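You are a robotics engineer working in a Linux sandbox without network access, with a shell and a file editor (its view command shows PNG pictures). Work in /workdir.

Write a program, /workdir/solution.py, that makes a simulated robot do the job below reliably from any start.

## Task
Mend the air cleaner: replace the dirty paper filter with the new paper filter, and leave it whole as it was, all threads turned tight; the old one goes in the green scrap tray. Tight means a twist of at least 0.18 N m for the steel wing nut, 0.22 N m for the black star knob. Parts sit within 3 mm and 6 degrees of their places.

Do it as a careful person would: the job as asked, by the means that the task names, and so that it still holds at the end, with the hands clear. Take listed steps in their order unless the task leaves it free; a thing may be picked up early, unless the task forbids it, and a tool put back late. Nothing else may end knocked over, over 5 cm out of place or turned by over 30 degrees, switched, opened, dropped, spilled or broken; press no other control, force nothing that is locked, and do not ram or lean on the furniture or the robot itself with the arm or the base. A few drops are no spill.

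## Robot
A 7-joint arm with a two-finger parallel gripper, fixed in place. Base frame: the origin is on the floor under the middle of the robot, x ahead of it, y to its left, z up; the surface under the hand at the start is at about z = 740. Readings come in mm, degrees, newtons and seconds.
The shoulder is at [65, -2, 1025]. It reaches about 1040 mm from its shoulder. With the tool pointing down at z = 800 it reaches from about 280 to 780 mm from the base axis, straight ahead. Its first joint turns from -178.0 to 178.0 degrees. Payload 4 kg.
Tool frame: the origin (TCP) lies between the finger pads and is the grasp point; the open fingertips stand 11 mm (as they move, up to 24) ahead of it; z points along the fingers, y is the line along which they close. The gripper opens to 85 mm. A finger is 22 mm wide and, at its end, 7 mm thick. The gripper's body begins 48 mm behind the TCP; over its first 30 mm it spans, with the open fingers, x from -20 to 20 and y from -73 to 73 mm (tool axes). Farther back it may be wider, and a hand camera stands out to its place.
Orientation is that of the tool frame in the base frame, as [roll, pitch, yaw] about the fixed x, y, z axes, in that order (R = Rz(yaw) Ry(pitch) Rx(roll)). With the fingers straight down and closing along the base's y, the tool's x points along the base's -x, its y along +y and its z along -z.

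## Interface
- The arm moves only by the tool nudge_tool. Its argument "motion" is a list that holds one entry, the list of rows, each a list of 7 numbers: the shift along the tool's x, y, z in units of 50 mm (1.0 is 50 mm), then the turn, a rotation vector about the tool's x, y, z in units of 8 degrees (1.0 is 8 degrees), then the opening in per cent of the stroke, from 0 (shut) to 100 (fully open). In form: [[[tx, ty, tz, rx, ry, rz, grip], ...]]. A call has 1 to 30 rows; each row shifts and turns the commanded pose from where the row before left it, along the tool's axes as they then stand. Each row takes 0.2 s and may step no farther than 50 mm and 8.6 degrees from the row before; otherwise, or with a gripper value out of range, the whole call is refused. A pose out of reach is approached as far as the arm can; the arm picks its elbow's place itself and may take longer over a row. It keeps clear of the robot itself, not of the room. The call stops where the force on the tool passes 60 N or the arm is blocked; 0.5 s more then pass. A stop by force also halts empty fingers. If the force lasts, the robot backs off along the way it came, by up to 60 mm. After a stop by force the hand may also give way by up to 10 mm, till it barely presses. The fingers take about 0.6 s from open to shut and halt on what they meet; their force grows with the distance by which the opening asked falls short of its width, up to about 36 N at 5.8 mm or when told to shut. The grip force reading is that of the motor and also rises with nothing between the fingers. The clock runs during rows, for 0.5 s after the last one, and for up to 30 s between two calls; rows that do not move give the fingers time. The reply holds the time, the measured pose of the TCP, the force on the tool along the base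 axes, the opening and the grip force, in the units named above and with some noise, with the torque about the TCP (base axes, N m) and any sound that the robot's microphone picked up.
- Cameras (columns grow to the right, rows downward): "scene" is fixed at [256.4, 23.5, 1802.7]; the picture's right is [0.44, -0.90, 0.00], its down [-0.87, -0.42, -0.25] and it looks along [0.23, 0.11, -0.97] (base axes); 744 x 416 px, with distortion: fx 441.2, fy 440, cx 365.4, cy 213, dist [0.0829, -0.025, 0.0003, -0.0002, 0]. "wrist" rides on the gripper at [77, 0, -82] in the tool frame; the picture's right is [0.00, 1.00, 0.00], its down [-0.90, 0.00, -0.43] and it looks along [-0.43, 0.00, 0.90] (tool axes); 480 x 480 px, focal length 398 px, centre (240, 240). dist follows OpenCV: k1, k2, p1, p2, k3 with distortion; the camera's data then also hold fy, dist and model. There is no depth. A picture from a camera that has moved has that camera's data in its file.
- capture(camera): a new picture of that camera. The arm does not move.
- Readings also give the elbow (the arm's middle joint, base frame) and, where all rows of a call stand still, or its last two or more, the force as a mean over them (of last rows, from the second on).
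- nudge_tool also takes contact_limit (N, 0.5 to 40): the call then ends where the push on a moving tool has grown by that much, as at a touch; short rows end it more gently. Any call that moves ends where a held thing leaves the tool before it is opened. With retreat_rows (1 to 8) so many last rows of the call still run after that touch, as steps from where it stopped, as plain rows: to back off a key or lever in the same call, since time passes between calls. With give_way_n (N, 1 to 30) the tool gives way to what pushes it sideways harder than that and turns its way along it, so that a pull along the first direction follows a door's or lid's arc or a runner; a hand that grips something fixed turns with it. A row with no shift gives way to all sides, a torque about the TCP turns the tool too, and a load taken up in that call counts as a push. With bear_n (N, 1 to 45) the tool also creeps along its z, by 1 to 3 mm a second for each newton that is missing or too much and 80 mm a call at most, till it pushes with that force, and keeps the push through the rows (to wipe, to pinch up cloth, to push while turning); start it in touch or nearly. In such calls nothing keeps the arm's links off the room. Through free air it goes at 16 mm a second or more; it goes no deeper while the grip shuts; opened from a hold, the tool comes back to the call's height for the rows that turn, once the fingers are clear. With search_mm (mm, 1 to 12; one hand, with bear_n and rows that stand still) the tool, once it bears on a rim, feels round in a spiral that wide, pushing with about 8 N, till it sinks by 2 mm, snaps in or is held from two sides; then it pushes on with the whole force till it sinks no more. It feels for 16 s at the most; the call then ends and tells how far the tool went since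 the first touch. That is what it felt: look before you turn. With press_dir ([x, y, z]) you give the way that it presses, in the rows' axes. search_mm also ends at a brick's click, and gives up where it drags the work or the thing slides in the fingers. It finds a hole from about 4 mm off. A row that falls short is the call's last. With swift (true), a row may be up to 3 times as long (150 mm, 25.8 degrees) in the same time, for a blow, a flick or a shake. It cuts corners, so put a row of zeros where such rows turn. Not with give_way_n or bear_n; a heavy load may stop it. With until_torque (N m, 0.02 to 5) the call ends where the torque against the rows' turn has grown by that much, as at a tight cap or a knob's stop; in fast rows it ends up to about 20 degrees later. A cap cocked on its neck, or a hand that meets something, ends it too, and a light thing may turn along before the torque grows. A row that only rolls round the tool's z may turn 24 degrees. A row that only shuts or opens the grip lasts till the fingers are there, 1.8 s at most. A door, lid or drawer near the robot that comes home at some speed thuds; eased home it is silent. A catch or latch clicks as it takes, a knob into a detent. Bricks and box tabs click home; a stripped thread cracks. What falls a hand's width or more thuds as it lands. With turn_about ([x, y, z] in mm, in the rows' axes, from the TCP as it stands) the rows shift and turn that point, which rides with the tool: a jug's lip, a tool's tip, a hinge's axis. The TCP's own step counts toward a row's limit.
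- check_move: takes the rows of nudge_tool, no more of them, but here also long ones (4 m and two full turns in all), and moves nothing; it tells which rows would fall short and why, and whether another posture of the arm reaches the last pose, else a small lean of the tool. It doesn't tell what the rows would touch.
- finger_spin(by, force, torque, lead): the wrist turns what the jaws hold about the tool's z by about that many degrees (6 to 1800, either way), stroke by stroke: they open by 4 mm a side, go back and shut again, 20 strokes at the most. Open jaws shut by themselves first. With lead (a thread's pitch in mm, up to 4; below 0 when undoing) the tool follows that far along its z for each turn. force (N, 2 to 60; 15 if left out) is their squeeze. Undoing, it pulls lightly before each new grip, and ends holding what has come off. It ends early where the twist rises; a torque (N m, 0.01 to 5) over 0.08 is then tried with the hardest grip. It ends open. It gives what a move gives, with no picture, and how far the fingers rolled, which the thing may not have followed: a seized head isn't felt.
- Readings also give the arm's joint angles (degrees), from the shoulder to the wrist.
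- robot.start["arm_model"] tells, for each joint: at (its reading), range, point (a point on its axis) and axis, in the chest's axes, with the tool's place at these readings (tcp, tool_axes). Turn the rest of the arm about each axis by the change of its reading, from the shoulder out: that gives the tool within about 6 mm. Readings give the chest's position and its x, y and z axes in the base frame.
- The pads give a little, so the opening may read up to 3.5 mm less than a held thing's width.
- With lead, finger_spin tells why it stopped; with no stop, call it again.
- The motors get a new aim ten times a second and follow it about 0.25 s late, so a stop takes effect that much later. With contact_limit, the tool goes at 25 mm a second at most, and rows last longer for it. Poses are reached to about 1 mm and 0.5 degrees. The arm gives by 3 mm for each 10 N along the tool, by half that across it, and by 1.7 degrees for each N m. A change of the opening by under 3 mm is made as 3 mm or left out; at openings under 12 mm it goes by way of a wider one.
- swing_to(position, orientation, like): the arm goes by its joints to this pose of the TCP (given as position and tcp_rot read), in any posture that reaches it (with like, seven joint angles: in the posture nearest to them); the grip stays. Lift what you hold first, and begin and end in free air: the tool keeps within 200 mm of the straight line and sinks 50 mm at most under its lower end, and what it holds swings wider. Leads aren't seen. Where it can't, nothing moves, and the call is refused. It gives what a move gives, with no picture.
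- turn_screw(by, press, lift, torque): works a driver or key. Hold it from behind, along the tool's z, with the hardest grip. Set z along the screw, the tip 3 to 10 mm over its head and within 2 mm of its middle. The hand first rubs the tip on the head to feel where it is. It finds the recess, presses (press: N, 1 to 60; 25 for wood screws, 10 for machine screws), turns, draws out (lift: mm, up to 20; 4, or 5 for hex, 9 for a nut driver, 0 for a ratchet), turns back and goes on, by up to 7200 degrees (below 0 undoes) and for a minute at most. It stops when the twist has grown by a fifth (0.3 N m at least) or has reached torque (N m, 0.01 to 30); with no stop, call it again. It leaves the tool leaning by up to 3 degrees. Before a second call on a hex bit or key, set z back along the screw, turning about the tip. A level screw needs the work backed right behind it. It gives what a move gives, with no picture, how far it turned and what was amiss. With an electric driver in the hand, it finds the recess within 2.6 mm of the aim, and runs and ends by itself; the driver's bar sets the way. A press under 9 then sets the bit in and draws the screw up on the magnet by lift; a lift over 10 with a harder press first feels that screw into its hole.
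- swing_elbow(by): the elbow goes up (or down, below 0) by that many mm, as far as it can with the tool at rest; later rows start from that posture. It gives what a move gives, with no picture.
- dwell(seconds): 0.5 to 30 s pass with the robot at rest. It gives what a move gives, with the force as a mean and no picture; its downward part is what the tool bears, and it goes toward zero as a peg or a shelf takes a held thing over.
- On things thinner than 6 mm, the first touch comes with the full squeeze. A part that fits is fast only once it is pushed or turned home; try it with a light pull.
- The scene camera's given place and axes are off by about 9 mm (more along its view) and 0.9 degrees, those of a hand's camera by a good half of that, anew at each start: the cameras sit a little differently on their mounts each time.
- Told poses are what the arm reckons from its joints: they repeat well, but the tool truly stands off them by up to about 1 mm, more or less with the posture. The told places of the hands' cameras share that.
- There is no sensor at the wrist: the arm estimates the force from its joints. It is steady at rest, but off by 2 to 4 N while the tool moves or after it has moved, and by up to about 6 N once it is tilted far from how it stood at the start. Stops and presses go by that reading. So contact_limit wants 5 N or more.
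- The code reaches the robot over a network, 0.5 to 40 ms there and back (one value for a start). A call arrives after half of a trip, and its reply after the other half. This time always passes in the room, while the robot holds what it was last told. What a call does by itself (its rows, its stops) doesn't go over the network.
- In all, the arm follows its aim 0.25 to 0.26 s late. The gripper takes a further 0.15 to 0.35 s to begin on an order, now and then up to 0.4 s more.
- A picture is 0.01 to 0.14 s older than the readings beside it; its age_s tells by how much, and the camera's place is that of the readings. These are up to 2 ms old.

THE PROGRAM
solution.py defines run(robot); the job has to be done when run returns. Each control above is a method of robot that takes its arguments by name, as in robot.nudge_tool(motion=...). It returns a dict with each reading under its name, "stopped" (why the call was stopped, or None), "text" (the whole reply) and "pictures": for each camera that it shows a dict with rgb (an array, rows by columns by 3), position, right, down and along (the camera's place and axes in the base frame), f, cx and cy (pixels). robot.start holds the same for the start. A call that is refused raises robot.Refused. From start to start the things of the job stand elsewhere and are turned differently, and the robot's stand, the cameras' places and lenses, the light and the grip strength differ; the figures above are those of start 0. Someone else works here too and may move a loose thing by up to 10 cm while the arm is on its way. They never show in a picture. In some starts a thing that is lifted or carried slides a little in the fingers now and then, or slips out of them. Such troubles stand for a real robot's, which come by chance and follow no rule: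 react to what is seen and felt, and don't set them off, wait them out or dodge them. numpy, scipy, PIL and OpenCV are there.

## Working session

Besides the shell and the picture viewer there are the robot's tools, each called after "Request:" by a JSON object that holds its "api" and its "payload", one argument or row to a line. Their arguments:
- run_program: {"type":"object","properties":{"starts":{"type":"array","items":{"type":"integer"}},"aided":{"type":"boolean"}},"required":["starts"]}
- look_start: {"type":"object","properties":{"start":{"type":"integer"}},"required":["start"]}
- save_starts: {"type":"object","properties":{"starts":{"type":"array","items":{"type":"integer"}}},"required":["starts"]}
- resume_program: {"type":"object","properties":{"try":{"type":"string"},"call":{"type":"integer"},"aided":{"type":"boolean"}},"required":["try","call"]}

Start 0 reads:
clock: 0.0
position: [199.3, 318.9, 1152.7]
tcp_rot: [180.0, 0.0, -179.9]
contact_force: [0.0, -0.1, 0.2]
wrist_torque: [0.08, -0.03, -0.04]
gripper_width: 85.3
gripper_force: 0.0
joint angles: [65.1, 4.7, -1.2, 82.0, 0.1, 93.3, 113.8]
elbow: [79.1, 29.0, 1443.9]
chest position: [0.0, 0.1, 1024.8]
chest axes: [[1.0, -0.0002, 0.0], [0.0002, 1.0, 0.0], [0.0, 0.0, 1.0]]
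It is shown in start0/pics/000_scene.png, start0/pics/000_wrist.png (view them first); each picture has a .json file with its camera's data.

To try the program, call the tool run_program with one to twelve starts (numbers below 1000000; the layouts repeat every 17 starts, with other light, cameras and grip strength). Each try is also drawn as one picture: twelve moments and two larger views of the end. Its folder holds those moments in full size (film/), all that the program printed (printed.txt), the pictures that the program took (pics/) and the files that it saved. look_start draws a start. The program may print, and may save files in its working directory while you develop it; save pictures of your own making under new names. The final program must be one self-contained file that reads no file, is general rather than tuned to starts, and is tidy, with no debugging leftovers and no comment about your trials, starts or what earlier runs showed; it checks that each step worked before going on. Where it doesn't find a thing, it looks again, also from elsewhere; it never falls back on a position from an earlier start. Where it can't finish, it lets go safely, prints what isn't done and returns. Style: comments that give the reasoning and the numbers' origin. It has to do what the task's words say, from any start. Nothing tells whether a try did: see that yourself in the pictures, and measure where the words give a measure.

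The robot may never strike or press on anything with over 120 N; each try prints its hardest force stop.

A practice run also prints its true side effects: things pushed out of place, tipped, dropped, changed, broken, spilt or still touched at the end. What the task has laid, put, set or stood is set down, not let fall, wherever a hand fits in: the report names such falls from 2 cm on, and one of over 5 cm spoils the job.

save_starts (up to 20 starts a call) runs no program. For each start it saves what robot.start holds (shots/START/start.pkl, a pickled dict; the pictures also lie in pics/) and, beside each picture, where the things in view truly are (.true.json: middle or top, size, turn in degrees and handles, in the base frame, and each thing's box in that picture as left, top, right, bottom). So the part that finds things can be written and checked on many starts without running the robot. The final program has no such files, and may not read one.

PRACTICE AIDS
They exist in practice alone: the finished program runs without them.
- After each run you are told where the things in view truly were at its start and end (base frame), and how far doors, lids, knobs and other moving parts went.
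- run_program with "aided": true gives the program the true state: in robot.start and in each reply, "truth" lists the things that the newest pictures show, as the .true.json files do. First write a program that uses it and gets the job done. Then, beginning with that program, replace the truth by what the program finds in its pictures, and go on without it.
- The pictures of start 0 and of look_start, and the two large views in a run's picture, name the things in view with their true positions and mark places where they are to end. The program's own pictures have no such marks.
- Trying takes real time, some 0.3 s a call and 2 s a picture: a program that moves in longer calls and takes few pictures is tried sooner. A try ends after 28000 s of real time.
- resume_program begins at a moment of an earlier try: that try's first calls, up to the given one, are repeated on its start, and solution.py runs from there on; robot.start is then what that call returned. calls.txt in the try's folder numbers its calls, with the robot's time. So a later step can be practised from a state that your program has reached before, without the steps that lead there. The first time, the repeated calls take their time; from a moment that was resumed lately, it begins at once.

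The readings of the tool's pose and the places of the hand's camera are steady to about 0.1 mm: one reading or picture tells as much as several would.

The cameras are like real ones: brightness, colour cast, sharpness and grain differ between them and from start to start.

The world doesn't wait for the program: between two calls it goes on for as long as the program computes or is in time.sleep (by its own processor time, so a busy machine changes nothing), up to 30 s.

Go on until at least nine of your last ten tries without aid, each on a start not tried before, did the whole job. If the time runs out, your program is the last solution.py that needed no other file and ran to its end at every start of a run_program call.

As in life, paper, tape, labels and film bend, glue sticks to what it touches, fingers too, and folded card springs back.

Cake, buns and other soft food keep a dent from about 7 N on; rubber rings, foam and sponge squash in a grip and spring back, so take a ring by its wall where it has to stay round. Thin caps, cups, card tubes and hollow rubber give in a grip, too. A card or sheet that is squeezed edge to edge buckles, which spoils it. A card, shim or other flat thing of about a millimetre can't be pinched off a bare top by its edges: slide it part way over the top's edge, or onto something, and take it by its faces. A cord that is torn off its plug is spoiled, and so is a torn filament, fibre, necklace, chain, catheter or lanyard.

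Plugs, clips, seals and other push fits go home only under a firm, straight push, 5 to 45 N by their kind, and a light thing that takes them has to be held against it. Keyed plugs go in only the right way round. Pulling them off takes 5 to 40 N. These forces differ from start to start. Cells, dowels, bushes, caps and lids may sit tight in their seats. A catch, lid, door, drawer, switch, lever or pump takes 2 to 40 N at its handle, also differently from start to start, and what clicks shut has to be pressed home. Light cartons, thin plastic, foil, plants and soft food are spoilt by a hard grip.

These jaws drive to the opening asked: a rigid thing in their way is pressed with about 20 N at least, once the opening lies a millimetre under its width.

```bash
cd /workdir; ls -laR . | head -50; cat start0/pics/*.json; nproc; python3 -c "import sys, cv2, scipy, numpy; print(sys.version, cv2.__version__, scipy.__version__, numpy.__version__)"
```

```text
.:
total 16
drwxr-xr-x  4 agent agent 4096 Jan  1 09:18 .
drwxr-xr-x 22 root  root  4096 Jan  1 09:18 ..
drwxr-xr-x  2 agent agent 4096 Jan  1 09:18 pics
drwxr-xr-x  3 agent agent 4096 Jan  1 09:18 start0

./pics:
total 8
drwxr-xr-x 2 agent agent 4096 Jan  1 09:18 .
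drwxr-xr-x 4 agent agent 4096 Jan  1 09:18 ..

./start0:
total 12
drwxr-xr-x 3 agent agent 4096 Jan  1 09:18 .
drwxr-xr-x 4 agent agent 4096 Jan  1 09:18 ..
drwxr-xr-x 2 agent agent 4096 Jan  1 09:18 pics

./start0/pics:
total 836
drwxr-xr-x 2 agent agent   4096 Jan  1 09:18 .
drwxr-xr-x 3 agent agent   4096 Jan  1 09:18 ..
-rw-r--r-- 1 agent agent    270 Jan  1  1970 000_scene.json
-rw-r--r-- 1 agent agent 504621 Jan  1  1970 000_scene.png
-rw-r--r-- 1 agent agent    195 Jan  1  1970 000_wrist.json
-rw-r--r-- 1 agent agent 329093 Jan  1  1970 000_wrist.png
{"position": [256.4, 23.5, 1802.7], "right": [0.4388, -0.8986, 0.0], "down": [-0.87, -0.4248, -0.2504], "along": [0.225, 0.1099, -0.9682], "f": 441.2, "cx": 365.4, "cy": 213.0, "fy": 440.0, "dist": [0.0829, -0.025, 0.0003, -0.0002, 0], "model": "radial", "age_s": 0.091}{"position": [122.7, 318.8, 1234.2], "right": [-0.0009, 1.0, -0.0007], "down": [0.9037, 0.0012, 0.4282], "along": [0.4282, -0.0002, -0.9037], "f": 398.5, "cx": 240.0, "cy": 240.0, "age_s": 0.034}2
3.13.15 (main, Aug  5 2026, 12:25:43) [GCC 15.3.0] 4.12.0 1.16.1 2.3.5
```

View /workdir/start0/pics/000_scene.png

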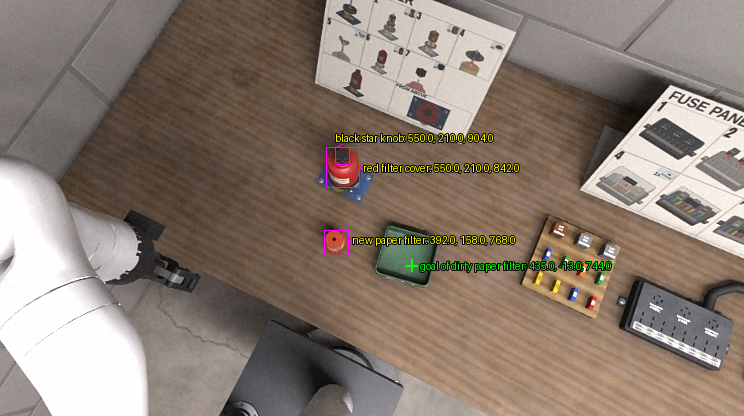

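View /workdir/start0/pics/000_wrist.png

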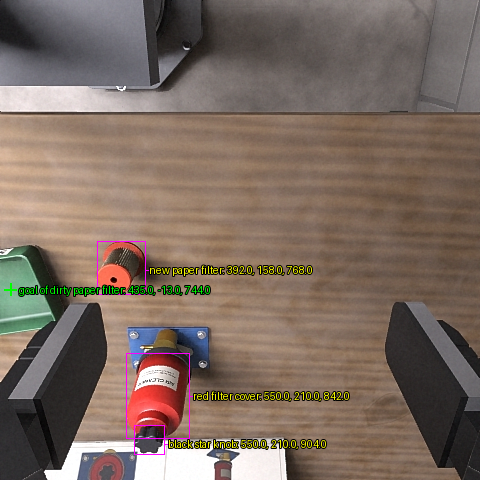

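Request:
{"api": "save_starts", "payload": {
  "starts": [0,1,2,3,4,5,6,7,8,9,10,11,12,13,14,15,16]
}}

```text
shots/0: start.pkl, pics/000_scene.true.json, pics/000_wrist.true.json
shots/1: start.pkl, pics/000_scene.true.json, pics/000_wrist.true.json
shots/2: start.pkl, pics/000_scene.true.json, pics/000_wrist.true.json
shots/3: start.pkl, pics/000_scene.true.json, pics/000_wrist.true.json
shots/4: start.pkl, pics/000_scene.true.json, pics/000_wrist.true.json
shots/5: start.pkl, pics/000_scene.true.json, pics/000_wrist.true.json
shots/6: start.pkl, pics/000_scene.true.json, pics/000_wrist.true.json
shots/7: start.pkl, pics/000_scene.true.json, pics/000_wrist.true.json
shots/8: start.pkl, pics/000_scene.true.json, pics/000_wrist.true.json
shots/9: start.pkl, pics/000_scene.true.json, pics/000_wrist.true.json
shots/10: start.pkl, pics/000_scene.true.json, pics/000_wrist.true.json
shots/11: start.pkl, pics/000_scene.true.json, pics/000_wrist.true.json
shots/12: start.pkl, pics/000_scene.true.json, pics/000_wrist.true.json
shots/13: start.pkl, pics/000_scene.true.json, pics/000_wrist.true.json
shots/14: start.pkl, pics/000_scene.true.json, pics/000_wrist.true.json
shots/15: start.pkl, pics/000_scene.true.json, pics/000_wrist.true.json
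shots/16: start.pkl, pics/000_scene.true.json, pics/000_wrist.true.json
```

```bash
cd /workdir; ls -R shots/0; cat shots/0/pics/*.true.json; python3 -c "
import pickle
s=pickle.load(open('shots/0/start.pkl','rb'))
for k,v in s.items():
    if k=='pictures':
        for c,p in v.items(): print(c,{a:(b if a!='rgb' else b.shape) for a,b in p.items()})
    else: print(k,':',v)
"
```

```text
shots/0:
pics
start.pkl

shots/0/pics:
000_scene.json
000_scene.png
000_scene.true.json
000_wrist.json
000_wrist.png
000_wrist.true.json
{"time_s": 0.0, "things": [{"name": "new paper filter", "centre": [392.0, 158.0, 768.0], "size": [58.0, 58.0, 56.0], "yaw": 170.0, "tilt": 0, "foot_top_z": [740.0, 796.0], "box": [324, 230, 348, 255]}, {"name": "red filter cover", "centre": [550.0, 210.0, 842.0], "size": [72.0, 72.0, 104.0], "yaw": -90.0, "tilt": 0, "foot_top_z": [790.0, 894.0], "box": [326, 147, 359, 187]}, {"name": "black star knob", "centre": [550.0, 210.0, 904.0], "size": [34.0, 29.0, 20.0], "yaw": -90.0, "tilt": 0, "foot_top_z": [894.0, 914.0], "box": [335, 147, 349, 164]}, {"name": "scrap", "top": [435.0, -13.0, 744.0], "size": [124.0, 114.0], "yaw": -80.0}]}{"time_s": 0.0, "things": [{"name": "new paper filter", "centre": [392.0, 158.0, 768.0], "size": [58.0, 58.0, 56.0], "yaw": 170.0, "tilt": 0, "foot_top_z": [740.0, 796.0], "box": [97, 241, 145, 294]}, {"name": "red filter cover", "centre": [550.0, 210.0, 842.0], "size": [72.0, 72.0, 104.0], "yaw": -90.0, "tilt": 0, "foot_top_z": [790.0, 894.0], "box": [126, 353, 189, 438]}, {"name": "black star knob", "centre": [550.0, 210.0, 904.0], "size": [34.0, 29.0, 20.0], "yaw": -90.0, "tilt": 0, "foot_top_z": [894.0, 914.0], "box": [134, 425, 164, 454]}, {"name": "scrap", "top": [435.0, -13.0, 744.0], "size": [124.0, 114.0], "yaw": -80.0}]}stopped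 : None
text : clock: 0.0
position: [199.3, 318.9, 1152.7]
tcp_rot: [180.0, 0.0, -179.9]
contact_force: [0.0, -0.1, 0.2]
wrist_torque: [0.08, -0.03, -0.04]
gripper_width: 85.3
gripper_force: 0.0
joint angles: [65.1, 4.7, -1.2, 82.0, 0.1, 93.3, 113.8]
elbow: [79.1, 29.0, 1443.9]
chest position: [0.0, 0.1, 1024.8]
chest axes: [[1.0, -0.0002, 0.0], [0.0002, 1.0, 0.0], [0.0, 0.0, 1.0]]
clock : 0.0
position : [199.3, 318.9, 1152.7]
tcp_rot : [180.0, 0.0, -179.9]
contact_force : [0.0, -0.1, 0.2]
wrist_torque : [0.08, -0.03, -0.04]
gripper_width : 85.3
gripper_force : 0.0
joint angles : [65.1, 4.7, -1.2, 82.0, 0.1, 93.3, 113.8]
elbow : [79.1, 29.0, 1443.9]
chest position : [0.0, 0.1, 1024.8]
chest axes : [[1.0, -0.0002, 0.0], [0.0002, 1.0, 0.0], [0.0, 0.0, 1.0]]
scene {'position': array([ 256.4,   23.5, 1802.7]), 'right': array([ 0.4388, -0.8986,  0.    ]), 'down': array([-0.87  , -0.4248, -0.2504]), 'along': array([ 0.225 ,  0.1099, -0.9682]), 'f': 441.2, 'cx': 365.4, 'cy': 213.0, 'fy': 440.0, 'dist': array([ 0.0829, -0.025 ,  0.0003, -0.0002,  0.    ]), 'model': 'radial', 'age_s': 0.091, 'rgb': (416, 744, 3)}
wrist {'position': array([ 122.7,  318.8, 1234.2]), 'right': array([-9.e-04,  1.e+00, -7.e-04]), 'down': array([0.9037, 0.0012, 0.4282]), 'along': array([ 4.282e-01, -2.000e-04, -9.037e-01]), 'f': 398.5, 'cx': 240.0, 'cy': 240.0, 'age_s': 0.034, 'rgb': (480, 480, 3)}
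arm_model : {'at': [65.13, 4.68, -1.15, 82.05, 0.06, 93.29, 113.79], 'range': [[-175.0, 175.0], [-126.0, 126.0], [-175.0, 175.0], [2.0, 145.0], [-175.0, 175.0], [-117.0, 117.0], [-175.0, 175.0]], 'point': [[60.0, 0.0, -128.4], [64.9, -2.3, 0.0], [77.9, 10.6, 209.7], [79.3, 28.8, 419.4], [157.2, 221.8, 431.3], [199.6, 318.7, 437.3], [199.3, 318.8, 269.9]], 'axis': [[0.0, 0.0, 1.0], [-0.9072, 0.4206, 0.0], [-0.0343, -0.074, -0.9967], [-0.9155, 0.4023, 0.0016], [-0.4017, -0.914, -0.0571], [-0.9155, 0.4024, 0.0006], [0.0007, 0.0, 1.0]], 'slides': [False, False, False, False, False, False, False], 'tcp': [199.2, 318.8, 127.8], 'tool_axes': [[-1.0, -0.0011, 0.0007], [-0.0011, 1.0, 0.0], [-0.0007, 0.0, -1.0]]}
```

```bash
cd /workdir; cat > /tmp/mont.py <<'E'
import pickle, numpy as np, cv2, json
S=[pickle.load(open(f'shots/{i}/start.pkl','rb')) for i in range(17)]
for i,s in enumerate(S):
    print(i,s['position'],s['tcp_rot'],s['pictures']['scene']['position'],s['pictures']['scene']['rgb'].shape,s['pictures']['wrist']['rgb'].shape, s['pictures']['wrist']['f'], s.get('chest position'))
    t=json.load(open(f'shots/{i}/pics/000_scene.true.json'))
    print('   ',t if i==0 else '')
for k in range(3):
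    ims=[S[i]['pictures']['scene']['rgb'] for i in range(k*6,min(17,k*6+6))]
    ims=[cv2.resize(m,(744,416)) for m in ims]
    while len(ims)<6: ims.append(ims[0]*0)
    M=np.vstack([np.hstack(ims[j:j+2]) for j in (0,2,4)])
    cv2.imwrite(f'/tmp/m{k}.png',M[...,::-1])
ims=[cv2.resize(s['pictures']['wrist']['rgb'],(320,320)) for s in S]+[np.zeros((320,320,3),np.uint8)]*3
cv2.imwrite('/tmp/mw.png',np.vstack([np.hstack(ims[j:j+5]) for j in range(0,20,5)])[...,::-1])
E
python3 /tmp/mont.py
```

```text
0 [199.3, 318.9, 1152.7] [180.0, 0.0, -179.9] [ 256.4   23.5 1802.7] (416, 744, 3) (480, 480, 3) 398.5 [0.0, 0.1, 1024.8]
    {'time_s': 0.0, 'things': [{'name': 'new paper filter', 'centre': [392.0, 158.0, 768.0], 'size': [58.0, 58.0, 56.0], 'yaw': 170.0, 'tilt': 0, 'foot_top_z': [740.0, 796.0], 'box': [324, 230, 348, 255]}, {'name': 'red filter cover', 'centre': [550.0, 210.0, 842.0], 'size': [72.0, 72.0, 104.0], 'yaw': -90.0, 'tilt': 0, 'foot_top_z': [790.0, 894.0], 'box': [326, 147, 359, 187]}, {'name': 'black star knob', 'centre': [550.0, 210.0, 904.0], 'size': [34.0, 29.0, 20.0], 'yaw': -90.0, 'tilt': 0, 'foot_top_z': [894.0, 914.0], 'box': [335, 147, 349, 164]}, {'name': 'scrap', 'top': [435.0, -13.0, 744.0], 'size': [124.0, 114.0], 'yaw': -80.0}]}
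1 [415.7, 196.1, 1101.5] [180.0, 0.0, 179.9] [ -46.2 -664.5 1573.3] (416, 744, 3) (480, 480, 3) 398.5 [0.1, -0.0, 1024.8]
    
2 [376.4, -13.7, 1141.4] [179.9, 0.0, 179.9] [ 273.5   96.8 2061.6] (416, 744, 3) (480, 480, 3) 398.5 [-0.1, -0.1, 1024.8]
    
3 [389.1, -244.9, 1117.8] [180.0, 0.0, 180.0] [ -67.5  669.9 1759. ] (416, 744, 3) (480, 480, 3) 398.5 [-0.1, -0.1, 1024.8]
    
4 [446.1, 10.2, 1125.1] [180.0, 0.2, 179.9] [ 359.7  197.4 1736.5] (416, 744, 3) (480, 480, 3) 398.5 [-0.1, -0.0, 1024.7]
    
5 [428.2, 76.3, 1123.1] [-180.0, 0.1, -180.0] [ 352.   181.8 1792.7] (416, 744, 3) (480, 480, 3) 398.5 [0.1, -0.1, 1024.8]
    
6 [374.8, -30.0, 1193.2] [180.0, 0.0, 179.9] [ 228.   137.2 1786.1] (416, 744, 3) (480, 480, 3) 398.5 [0.2, -0.0, 1024.7]
    
7 [391.6, -240.9, 1116.3] [180.0, 0.0, -180.0] [ 308.6  -76.6 1783.2] (416, 744, 3) (480, 480, 3) 398.5 [0.1, -0.1, 1024.7]
    
8 [237.4, 291.7, 1171.0] [-180.0, -0.2, 179.9] [ 221.8   53.1 1767.7] (416, 744, 3) (480, 480, 3) 398.5 [0.0, 0.1, 1024.9]
    
9 [420.0, -186.7, 1130.7] [-179.7, 0.0, -180.0] [ 289.   332.6 1786.1] (416, 744, 3) (480, 480, 3) 398.5 [-0.1, -0.1, 1024.9]
    
10 [452.7, 79.4, 1114.5] [-180.0, 0.0, -180.0] [ 389.2  314.6 1745.7] (416, 744, 3) (480, 480, 3) 398.5 [-0.2, 0.1, 1024.7]
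    
11 [372.9, 48.6, 1156.2] [-179.8, 0.1, 179.9] [ 371.   285.9 1802.9] (416, 744, 3) (480, 480, 3) 398.5 [-0.1, -0.0, 1025.0]
    
12 [404.7, 219.0, 1117.2] [180.0, 0.0, 179.9] [ 315.5  355.8 1750. ] (416, 744, 3) (480, 480, 3) 398.5 [-0.2, -0.1, 1024.9]
    
13 [226.5, 299.8, 1158.2] [-180.0, -0.1, -180.0] [ 254.4 -140.  1754.1] (416, 744, 3) (480, 480, 3) 398.5 [0.0, -0.0, 1024.8]
    
14 [441.1, -129.4, 1090.1] [180.0, 0.0, 180.0] [ 256.9  114.  1772.7] (416, 744, 3) (480, 480, 3) 398.5 [0.1, -0.1, 1024.7]
    
15 [416.3, 169.1, 1120.0] [-180.0, 0.0, -180.0] [-200.6 -440.7 1887.5] (416, 744, 3) (480, 480, 3) 398.5 [-0.2, -0.3, 1024.8]
    
16 [428.3, 241.6, 1104.2] [180.0, 0.1, 180.0] [ 384.2   76.4 1829.8] (416, 744, 3) (480, 480, 3) 398.5 [0.1, 0.1, 1024.9]
    
```

View /tmp/m0.png

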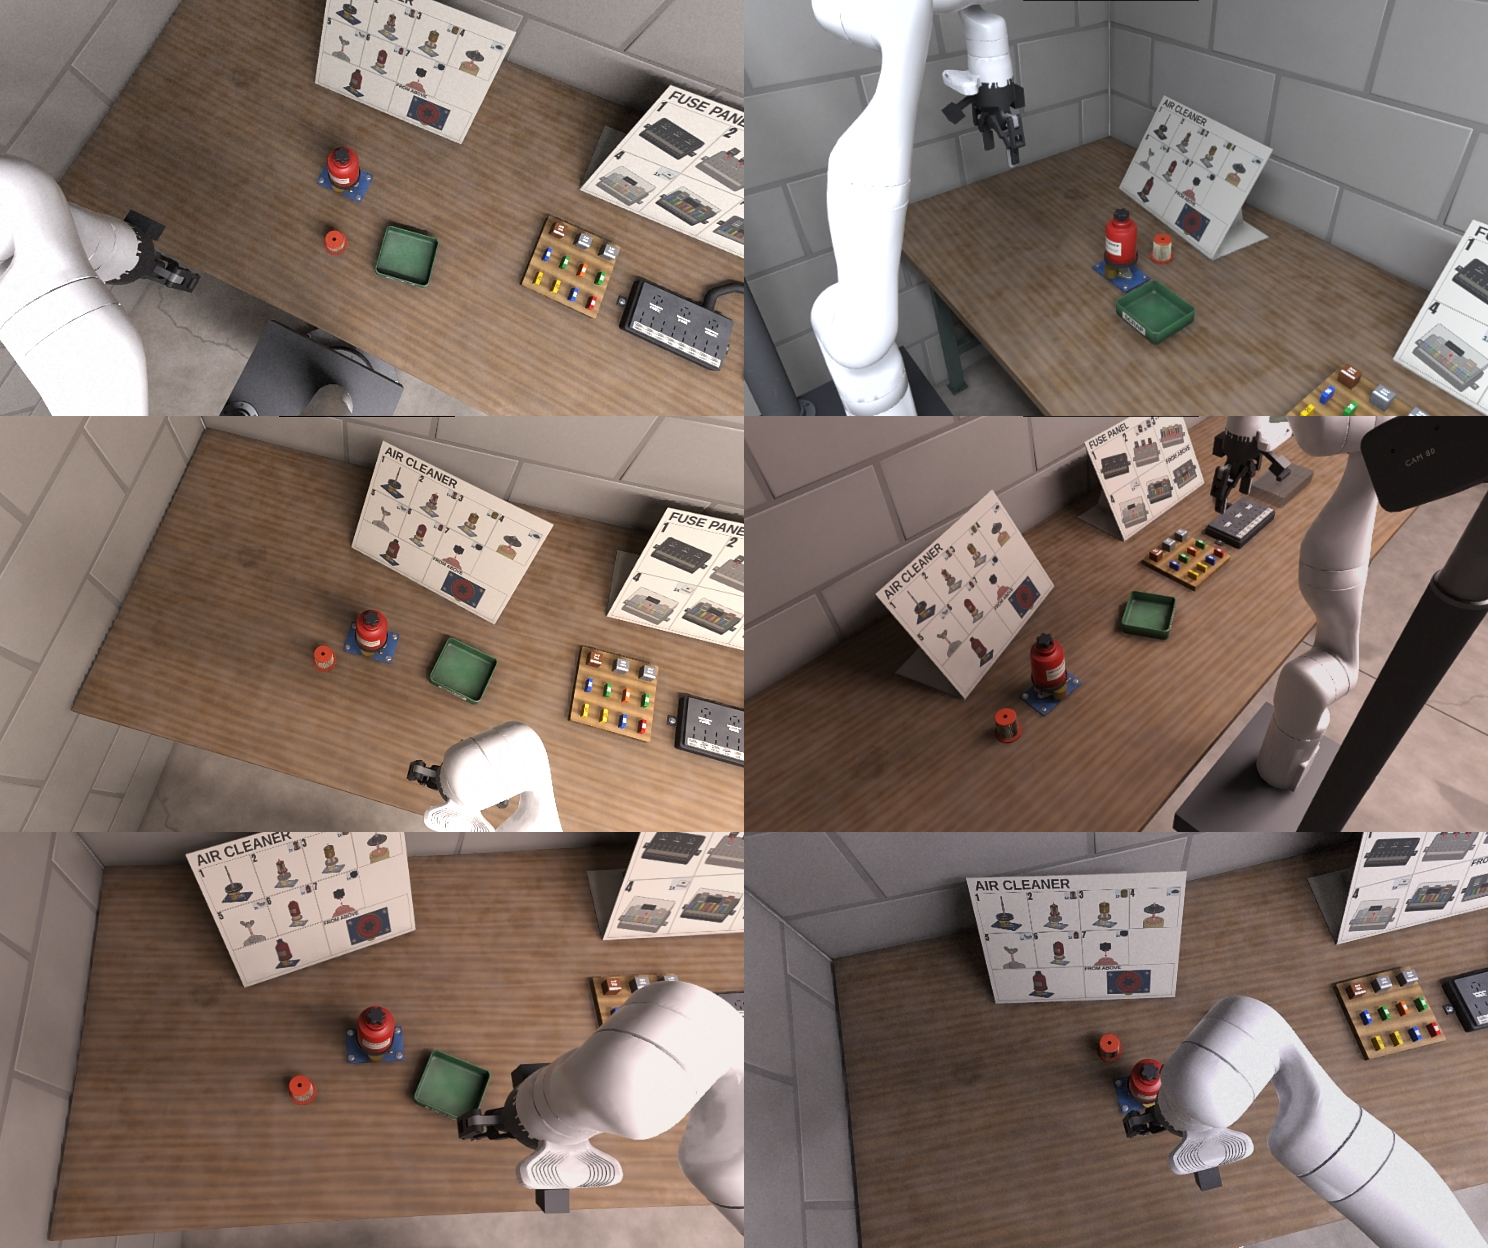

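View /tmp/m1.png

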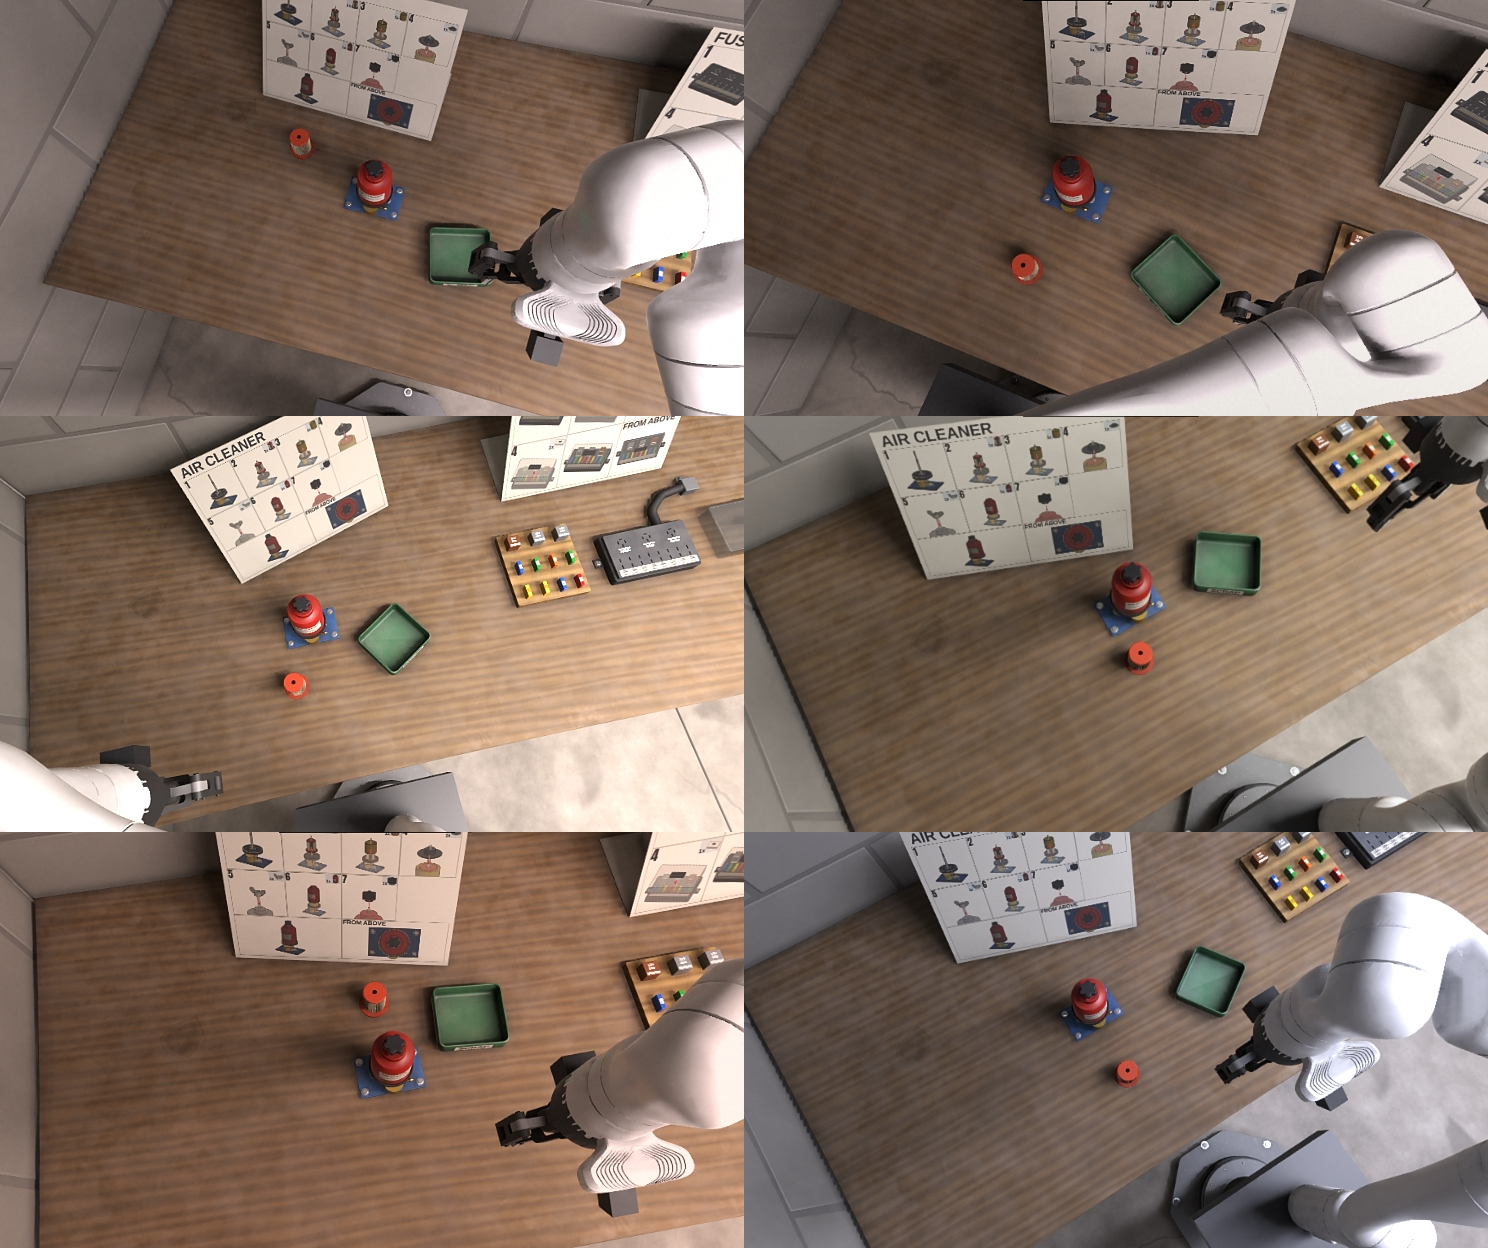

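View /tmp/m2.png

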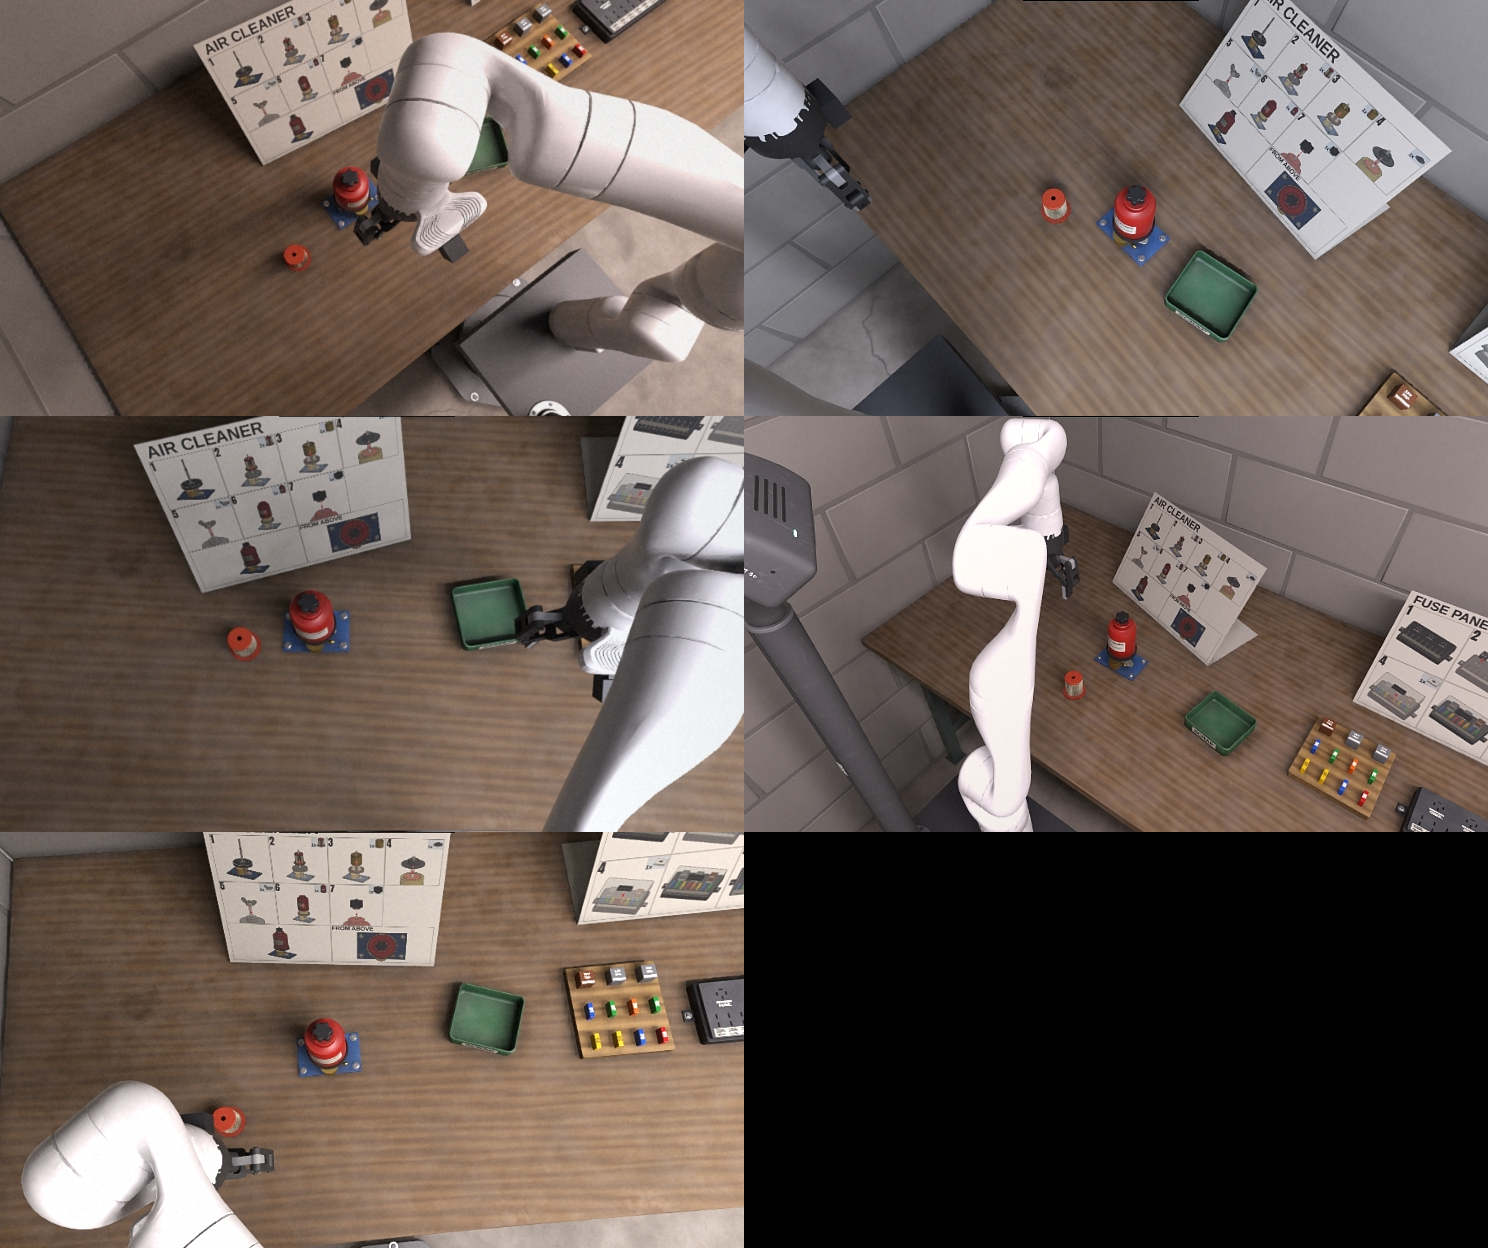

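View /tmp/mw.png

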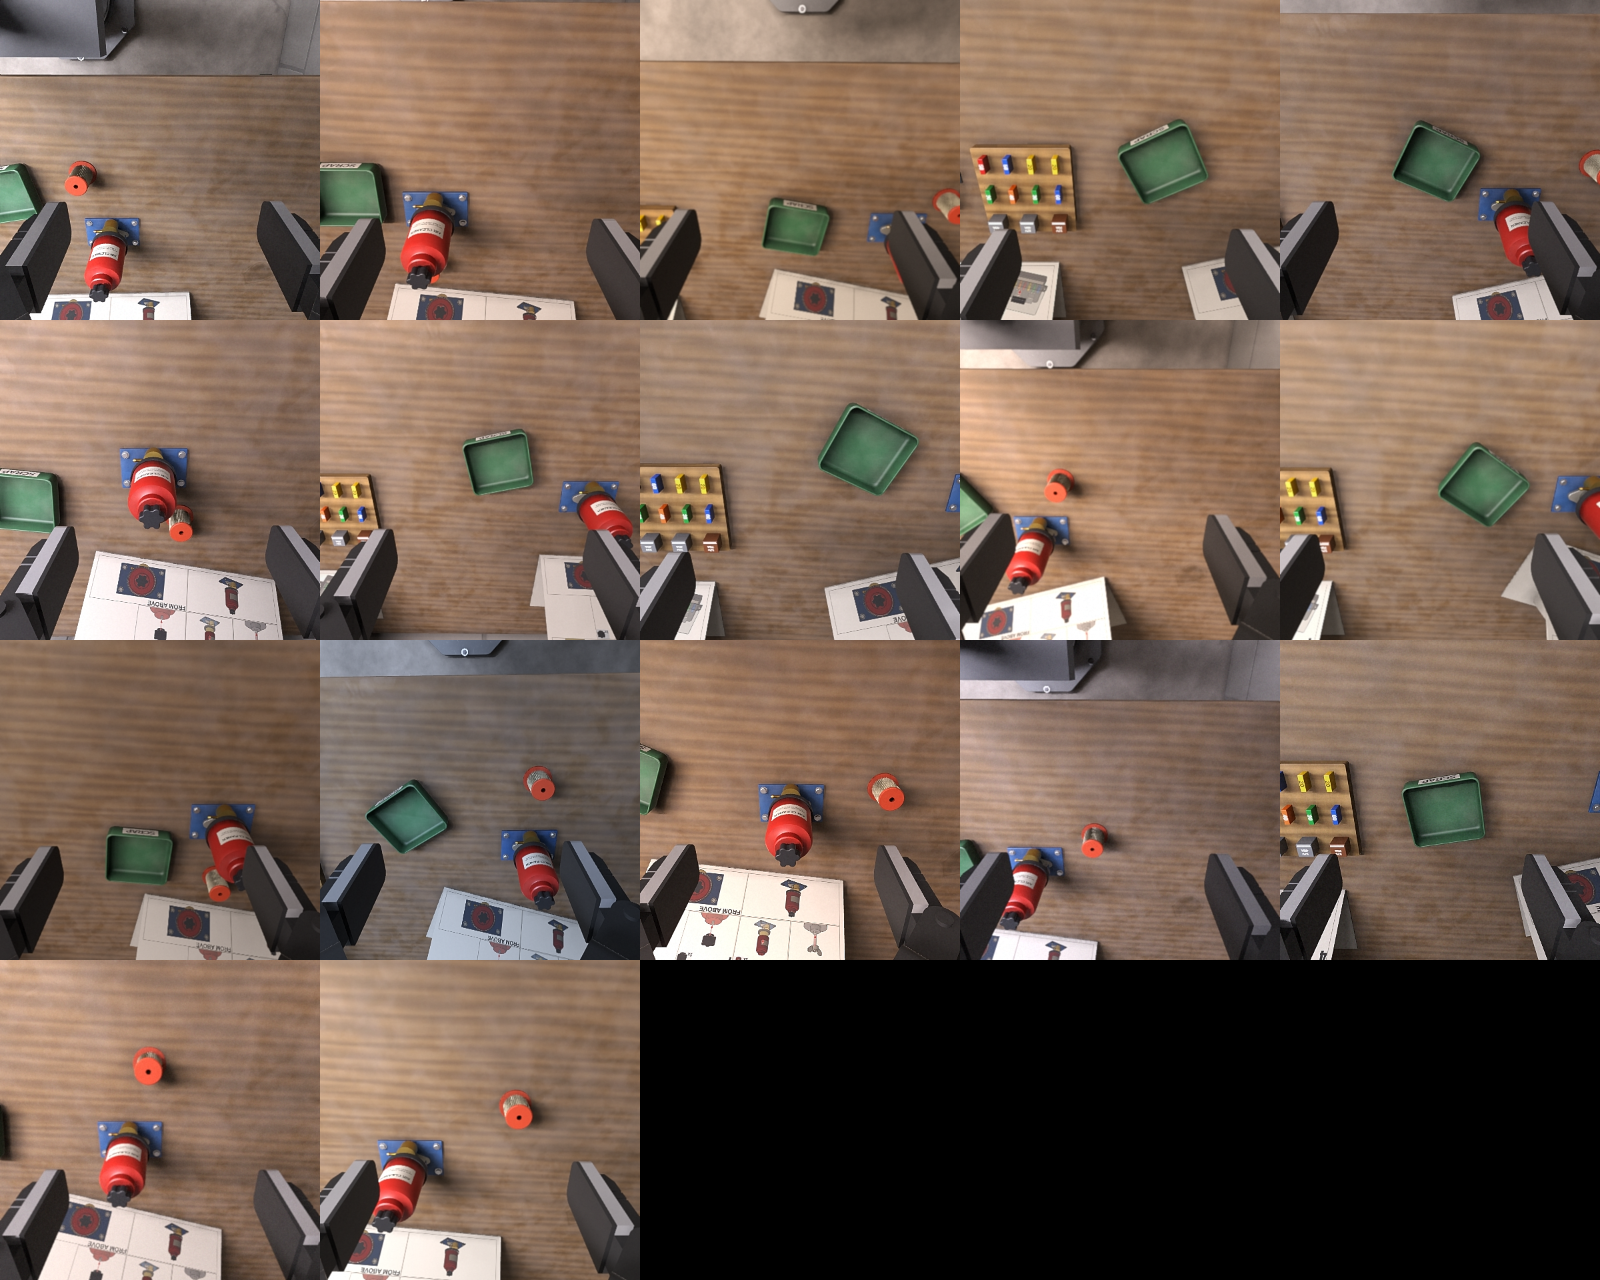

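```bash
cd /workdir; python3 -c "
import json
for i in range(17):
    t=json.load(open(f'shots/{i}/pics/000_scene.true.json'))
    print(i,' | '.join(f\"{x['name'][:9]} {[int(v) for v in x.get('centre',x.get('top'))]} {[int(v) for v in x['size']]} y{x['yaw']:.0f}\" for x in t['things']))
"
```

```text
0 new paper [392, 158, 768] [58, 58, 56] y170 | red filte [550, 210, 842] [72, 72, 104] y-90 | black sta [550, 210, 904] [34, 29, 20] y-90 | scrap [435, -13, 744] [124, 114] y-80
1 new paper [771, 94, 768] [58, 58, 56] y-157 | red filte [650, 110, 842] [72, 72, 104] y-90 | black sta [650, 110, 904] [34, 29, 20] y-90 | scrap [606, -51, 744] [124, 114] y-91
2 new paper [624, 307, 768] [58, 58, 56] y-17 | red filte [700, 210, 842] [72, 72, 104] y-90 | black sta [700, 210, 904] [34, 29, 20] y-90 | scrap [686, -22, 744] [124, 114] y-101
3 new paper [540, 297, 768] [58, 58, 56] y-77 | red filte [550, 160, 842] [72, 72, 104] y-90 | black sta [550, 160, 904] [34, 29, 20] y-90 | scrap [521, -166, 744] [124, 114] y-63 | yellow fu [519, -357, 762] [9, 29, 34] y-90 | green scr [521, -166, 757] [130, 120, 35] y-63 | yellow fu [519, -399, 762] [9, 29, 34] y-90 | blue fuse [581, -357, 762] [9, 29, 34] y-90 | blue fuse [519, -441, 762] [9, 29, 34] y-90 | green fus [581, -399, 762] [9, 29, 34] y-90 | red fuse [519, -483, 762] [9, 29, 34] y-90 | orange fu [581, -441, 762] [9, 29, 34] y-90 | brown rel [647, -360, 765] [28, 28, 37] y-90
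4 new paper [603, 317, 768] [58, 58, 56] y-6 | red filte [700, 160, 842] [72, 72, 104] y-90 | black sta [700, 160, 904] [34, 29, 20] y-90 | scrap [592, 6, 744] [124, 114] y-116 | green scr [592, 6, 757] [130, 120, 35] y-116
5 new paper [660, 111, 768] [58, 58, 56] y-125 | red filte [550, 60, 842] [72, 72, 104] y-90 | black sta [550, 60, 904] [34, 29, 20] y-90 | scrap [610, -195, 744] [124, 114] y-97
6 new paper [682, 404, 768] [58, 58, 56] y-65 | red filte [600, 210, 842] [72, 72, 104] y-90 | black sta [600, 210, 904] [34, 29, 20] y-90 | scrap [509, 1, 744] [124, 114] y-78
7 new paper [377, 141, 768] [58, 58, 56] y67 | red filte [550, 110, 842] [72, 72, 104] y-90 | black sta [550, 110, 904] [34, 29, 20] y-90 | scrap [460, -127, 744] [124, 114] y-116 | green scr [460, -127, 757] [130, 120, 35] y-116 | yellow fu [519, -407, 762] [9, 29, 34] y-90 | yellow fu [519, -449, 762] [9, 29, 34] y-90 | blue fuse [581, -407, 762] [9, 29, 34] y-90 | blue fuse [519, -491, 762] [9, 29, 34] y-90 | green fus [581, -449, 762] [9, 29, 34] y-90
8 new paper [419, 166, 768] [58, 58, 56] y119 | red filte [550, 110, 842] [72, 72, 104] y-90 | black sta [550, 110, 904] [34, 29, 20] y-90 | scrap [476, -75, 744] [124, 114] y-57
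9 new paper [494, 152, 768] [58, 58, 56] y42 | red filte [600, 110, 842] [72, 72, 104] y-90 | black sta [600, 110, 904] [34, 29, 20] y-90 | scrap [573, -100, 744] [124, 114] y-126 | green scr [573, -100, 757] [130, 120, 35] y-126 | yellow fu [569, -407, 762] [9, 29, 34] y-90
10 new paper [793, 211, 768] [58, 58, 56] y3 | red filte [650, 210, 842] [72, 72, 104] y-90 | black sta [650, 210, 904] [34, 29, 20] y-90 | scrap [723, 41, 744] [124, 114] y-96
11 new paper [490, 168, 768] [58, 58, 56] y-141 | red filte [650, 160, 842] [72, 72, 104] y-90 | black sta [650, 160, 904] [34, 29, 20] y-90 | scrap [565, -101, 744] [124, 114] y-57
12 new paper [516, 384, 768] [58, 58, 56] y-41 | red filte [550, 210, 842] [72, 72, 104] y-90 | black sta [550, 210, 904] [34, 29, 20] y-90
13 new paper [475, 248, 768] [58, 58, 56] y72 | red filte [550, 110, 842] [72, 72, 104] y-90 | black sta [550, 110, 904] [34, 29, 20] y-90 | scrap [555, -81, 744] [124, 114] y-80
14 new paper [521, 342, 768] [58, 58, 56] y-122 | red filte [550, 210, 842] [72, 72, 104] y-90 | black sta [550, 210, 904] [34, 29, 20] y-90 | scrap [578, -118, 744] [124, 114] y-80 | green scr [578, -118, 757] [130, 120, 35] y-80 | yellow fu [519, -307, 762] [9, 29, 34] y-90 | blue fuse [581, -307, 762] [9, 29, 34] y-90 | yellow fu [519, -349, 762] [9, 29, 34] y-90 | green fus [581, -349, 762] [9, 29, 34] y-90 | brown rel [647, -310, 765] [28, 28, 37] y-90 | blue fuse [519, -391, 762] [9, 29, 34] y-90 | orange fu [581, -391, 762] [9, 29, 34] y-90 | wooden fu [585, -370, 749] [176, 186, 18] y-90 | grey rela [647, -370, 765] [28, 28, 37] y-90
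15 new paper [448, 150, 768] [58, 58, 56] y39 | red filte [600, 110, 842] [72, 72, 104] y-90 | black sta [600, 110, 904] [34, 29, 20] y-90 | scrap [567, -201, 744] [124, 114] y-100
16 new paper [535, 309, 768] [58, 58, 56] y57 | red filte [650, 110, 842] [72, 72, 104] y-90 | black sta [650, 110, 904] [34, 29, 20] y-90 | scrap [687, -207, 744] [124, 114] y-110
```

```bash
mkdir -p /workdir/dev; cd /workdir; cat > dev/lib0.py <<'E'
import numpy as np, cv2, json, pickle
from scipy.spatial.transform import Rotation as Rot
def rot_of(r): return Rot.from_euler('xyz', r['tcp_rot'], degrees=True).as_matrix()
def down(yaw=0.0, pitch=0.0):
    return Rot.from_euler('z', yaw, degrees=True).as_matrix() @ Rot.from_euler('y', -pitch, degrees=True).as_matrix() @ np.diag([-1.,1,-1])
class Arm:
    def __init__(s, robot):
        s.robot=robot; s.r=robot.start; s.grip=100.
    @property
    def p(s): return np.array(s.r['position'],float)
    @property
    def R(s): return rot_of(s.r)
    def rows(s,p,R,step=45.,astep=8.,p0=None,R0=None,grip=None):
        p0=s.p if p0 is None else p0; R0=s.R if R0 is None else R0
        rv=Rot.from_matrix(R0.T@R).as_rotvec(degrees=True)
        n=int(max(1,np.ceil(np.linalg.norm(p-p0)/step),np.ceil(np.linalg.norm(rv)/astep)))
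        out=[];Rc=R0
        for i in range(n):
            out.append([*(Rc.T@(p-p0)/n/50),*(rv/n/8),s.grip if grip is None else grip])
            Rc=Rc@Rot.from_rotvec(rv/n,degrees=True).as_matrix()
        return [[float(v) for v in r] for r in out]
    def send(s,rows,**kw):
        for i in range(0,len(rows),30):
            s.r=s.robot.nudge_tool(motion=[rows[i:i+30]],**kw)
            if s.r['stopped']: print('STOP',s.r['stopped']); break
        return s.r
    def go(s,p,R=None,step=45.,astep=8.,**kw):
        R=s.R if R is None else R
        return s.send(s.rows(np.array(p,float),R,step,astep),**kw)
    def setgrip(s,g,n=1):
        s.grip=float(g); return s.send([[0,0,0,0,0,0,s.grip]]*n)
    def show(s,tag=''):
        r=s.r; print(tag,'t',r['clock'],r['position'],r['tcp_rot'],'F',r['contact_force'],'T',r['wrist_torque'],'w',r['gripper_width'],r['gripper_force'],'j7',r['joint angles'][6],r['stopped'])
    def pic(s,cam='wrist'):
        r=s.robot.capture(camera=cam); s.last=r; return r['pictures'][cam]
def ray(c,uv):
    x=(uv[0]-c['cx'])/c['f']; y=(uv[1]-c['cy'])/c.get('fy',c['f'])
    if 'dist' in c:
        x,y=cv2.undistortPoints(np.array([[[x,y]]],float),np.eye(3),np.array(c['dist'],float))[0,0]
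    return x*np.array(c['right'])+y*np.array(c['down'])+np.array(c['along'])
def onplane(c,uv,z):
    d=ray(c,uv); p=np.array(c['position']); return p+d*(z-p[2])/d[2]
CAM=np.array([77.,0,-82]); ALONG=np.array([-0.428,0,0.904])
def look_pose(target,dist,R):
    return np.array(target,float)-R@(CAM+ALONG*dist)
E
python3 - <<'E'
import sys; sys.path.insert(0,'dev')
from lib0 import *
s=pickle.load(open('shots/0/start.pkl','rb'))
c=s['pictures']['scene']
print(onplane(c,(316,82),740),onplane(c,(461,143),740),onplane(c,(518,29),940),onplane(c,(518,29),960))
E
cat dev/lib0.py > solution.py; cat >> solution.py <<'E'
def run(robot):
    a=Arm(robot); a.show()
    print(robot.start.get('truth'))
    a.go([450,260,1150],down()); a.show(); print(a.r['text']); print(a.r.keys(), a.r['pictures'].keys())
    R=down(0,15)
    a.go(look_pose([820,230,850],400,R),R); a.show(); a.pic()
    for y in (370,290,200,110):
      for (x,z) in ((865,900),(815,845)):
        a.go(look_pose([x,y,z],215,R),R); a.show(); a.pic()
    a.go([450,210,1100],down())
    for yaw in (0,60,-60):
        R=down(yaw,0)
        a.go(look_pose([550,210,904],170,R),R); a.show(); a.pic()
    a.go([450,210,1100],down())
    R=down(0,30)
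    a.go(look_pose([550,210,830],260,R),R); a.show(); a.pic()
    a.go([450,210,1100],down())
    R=down(0,0)
    a.go(look_pose([392,158,790],170,R),R); a.show(); a.pic()
    print(a.last.get('truth'))
    print(a.last['text'])
E
```

```text
[771.31829992 421.86308561 740.        ] [779.64684996   4.59144232 740.        ] [983.98857104   3.04048788 940.        ] [967.12086336   3.51480137 960.        ]
```

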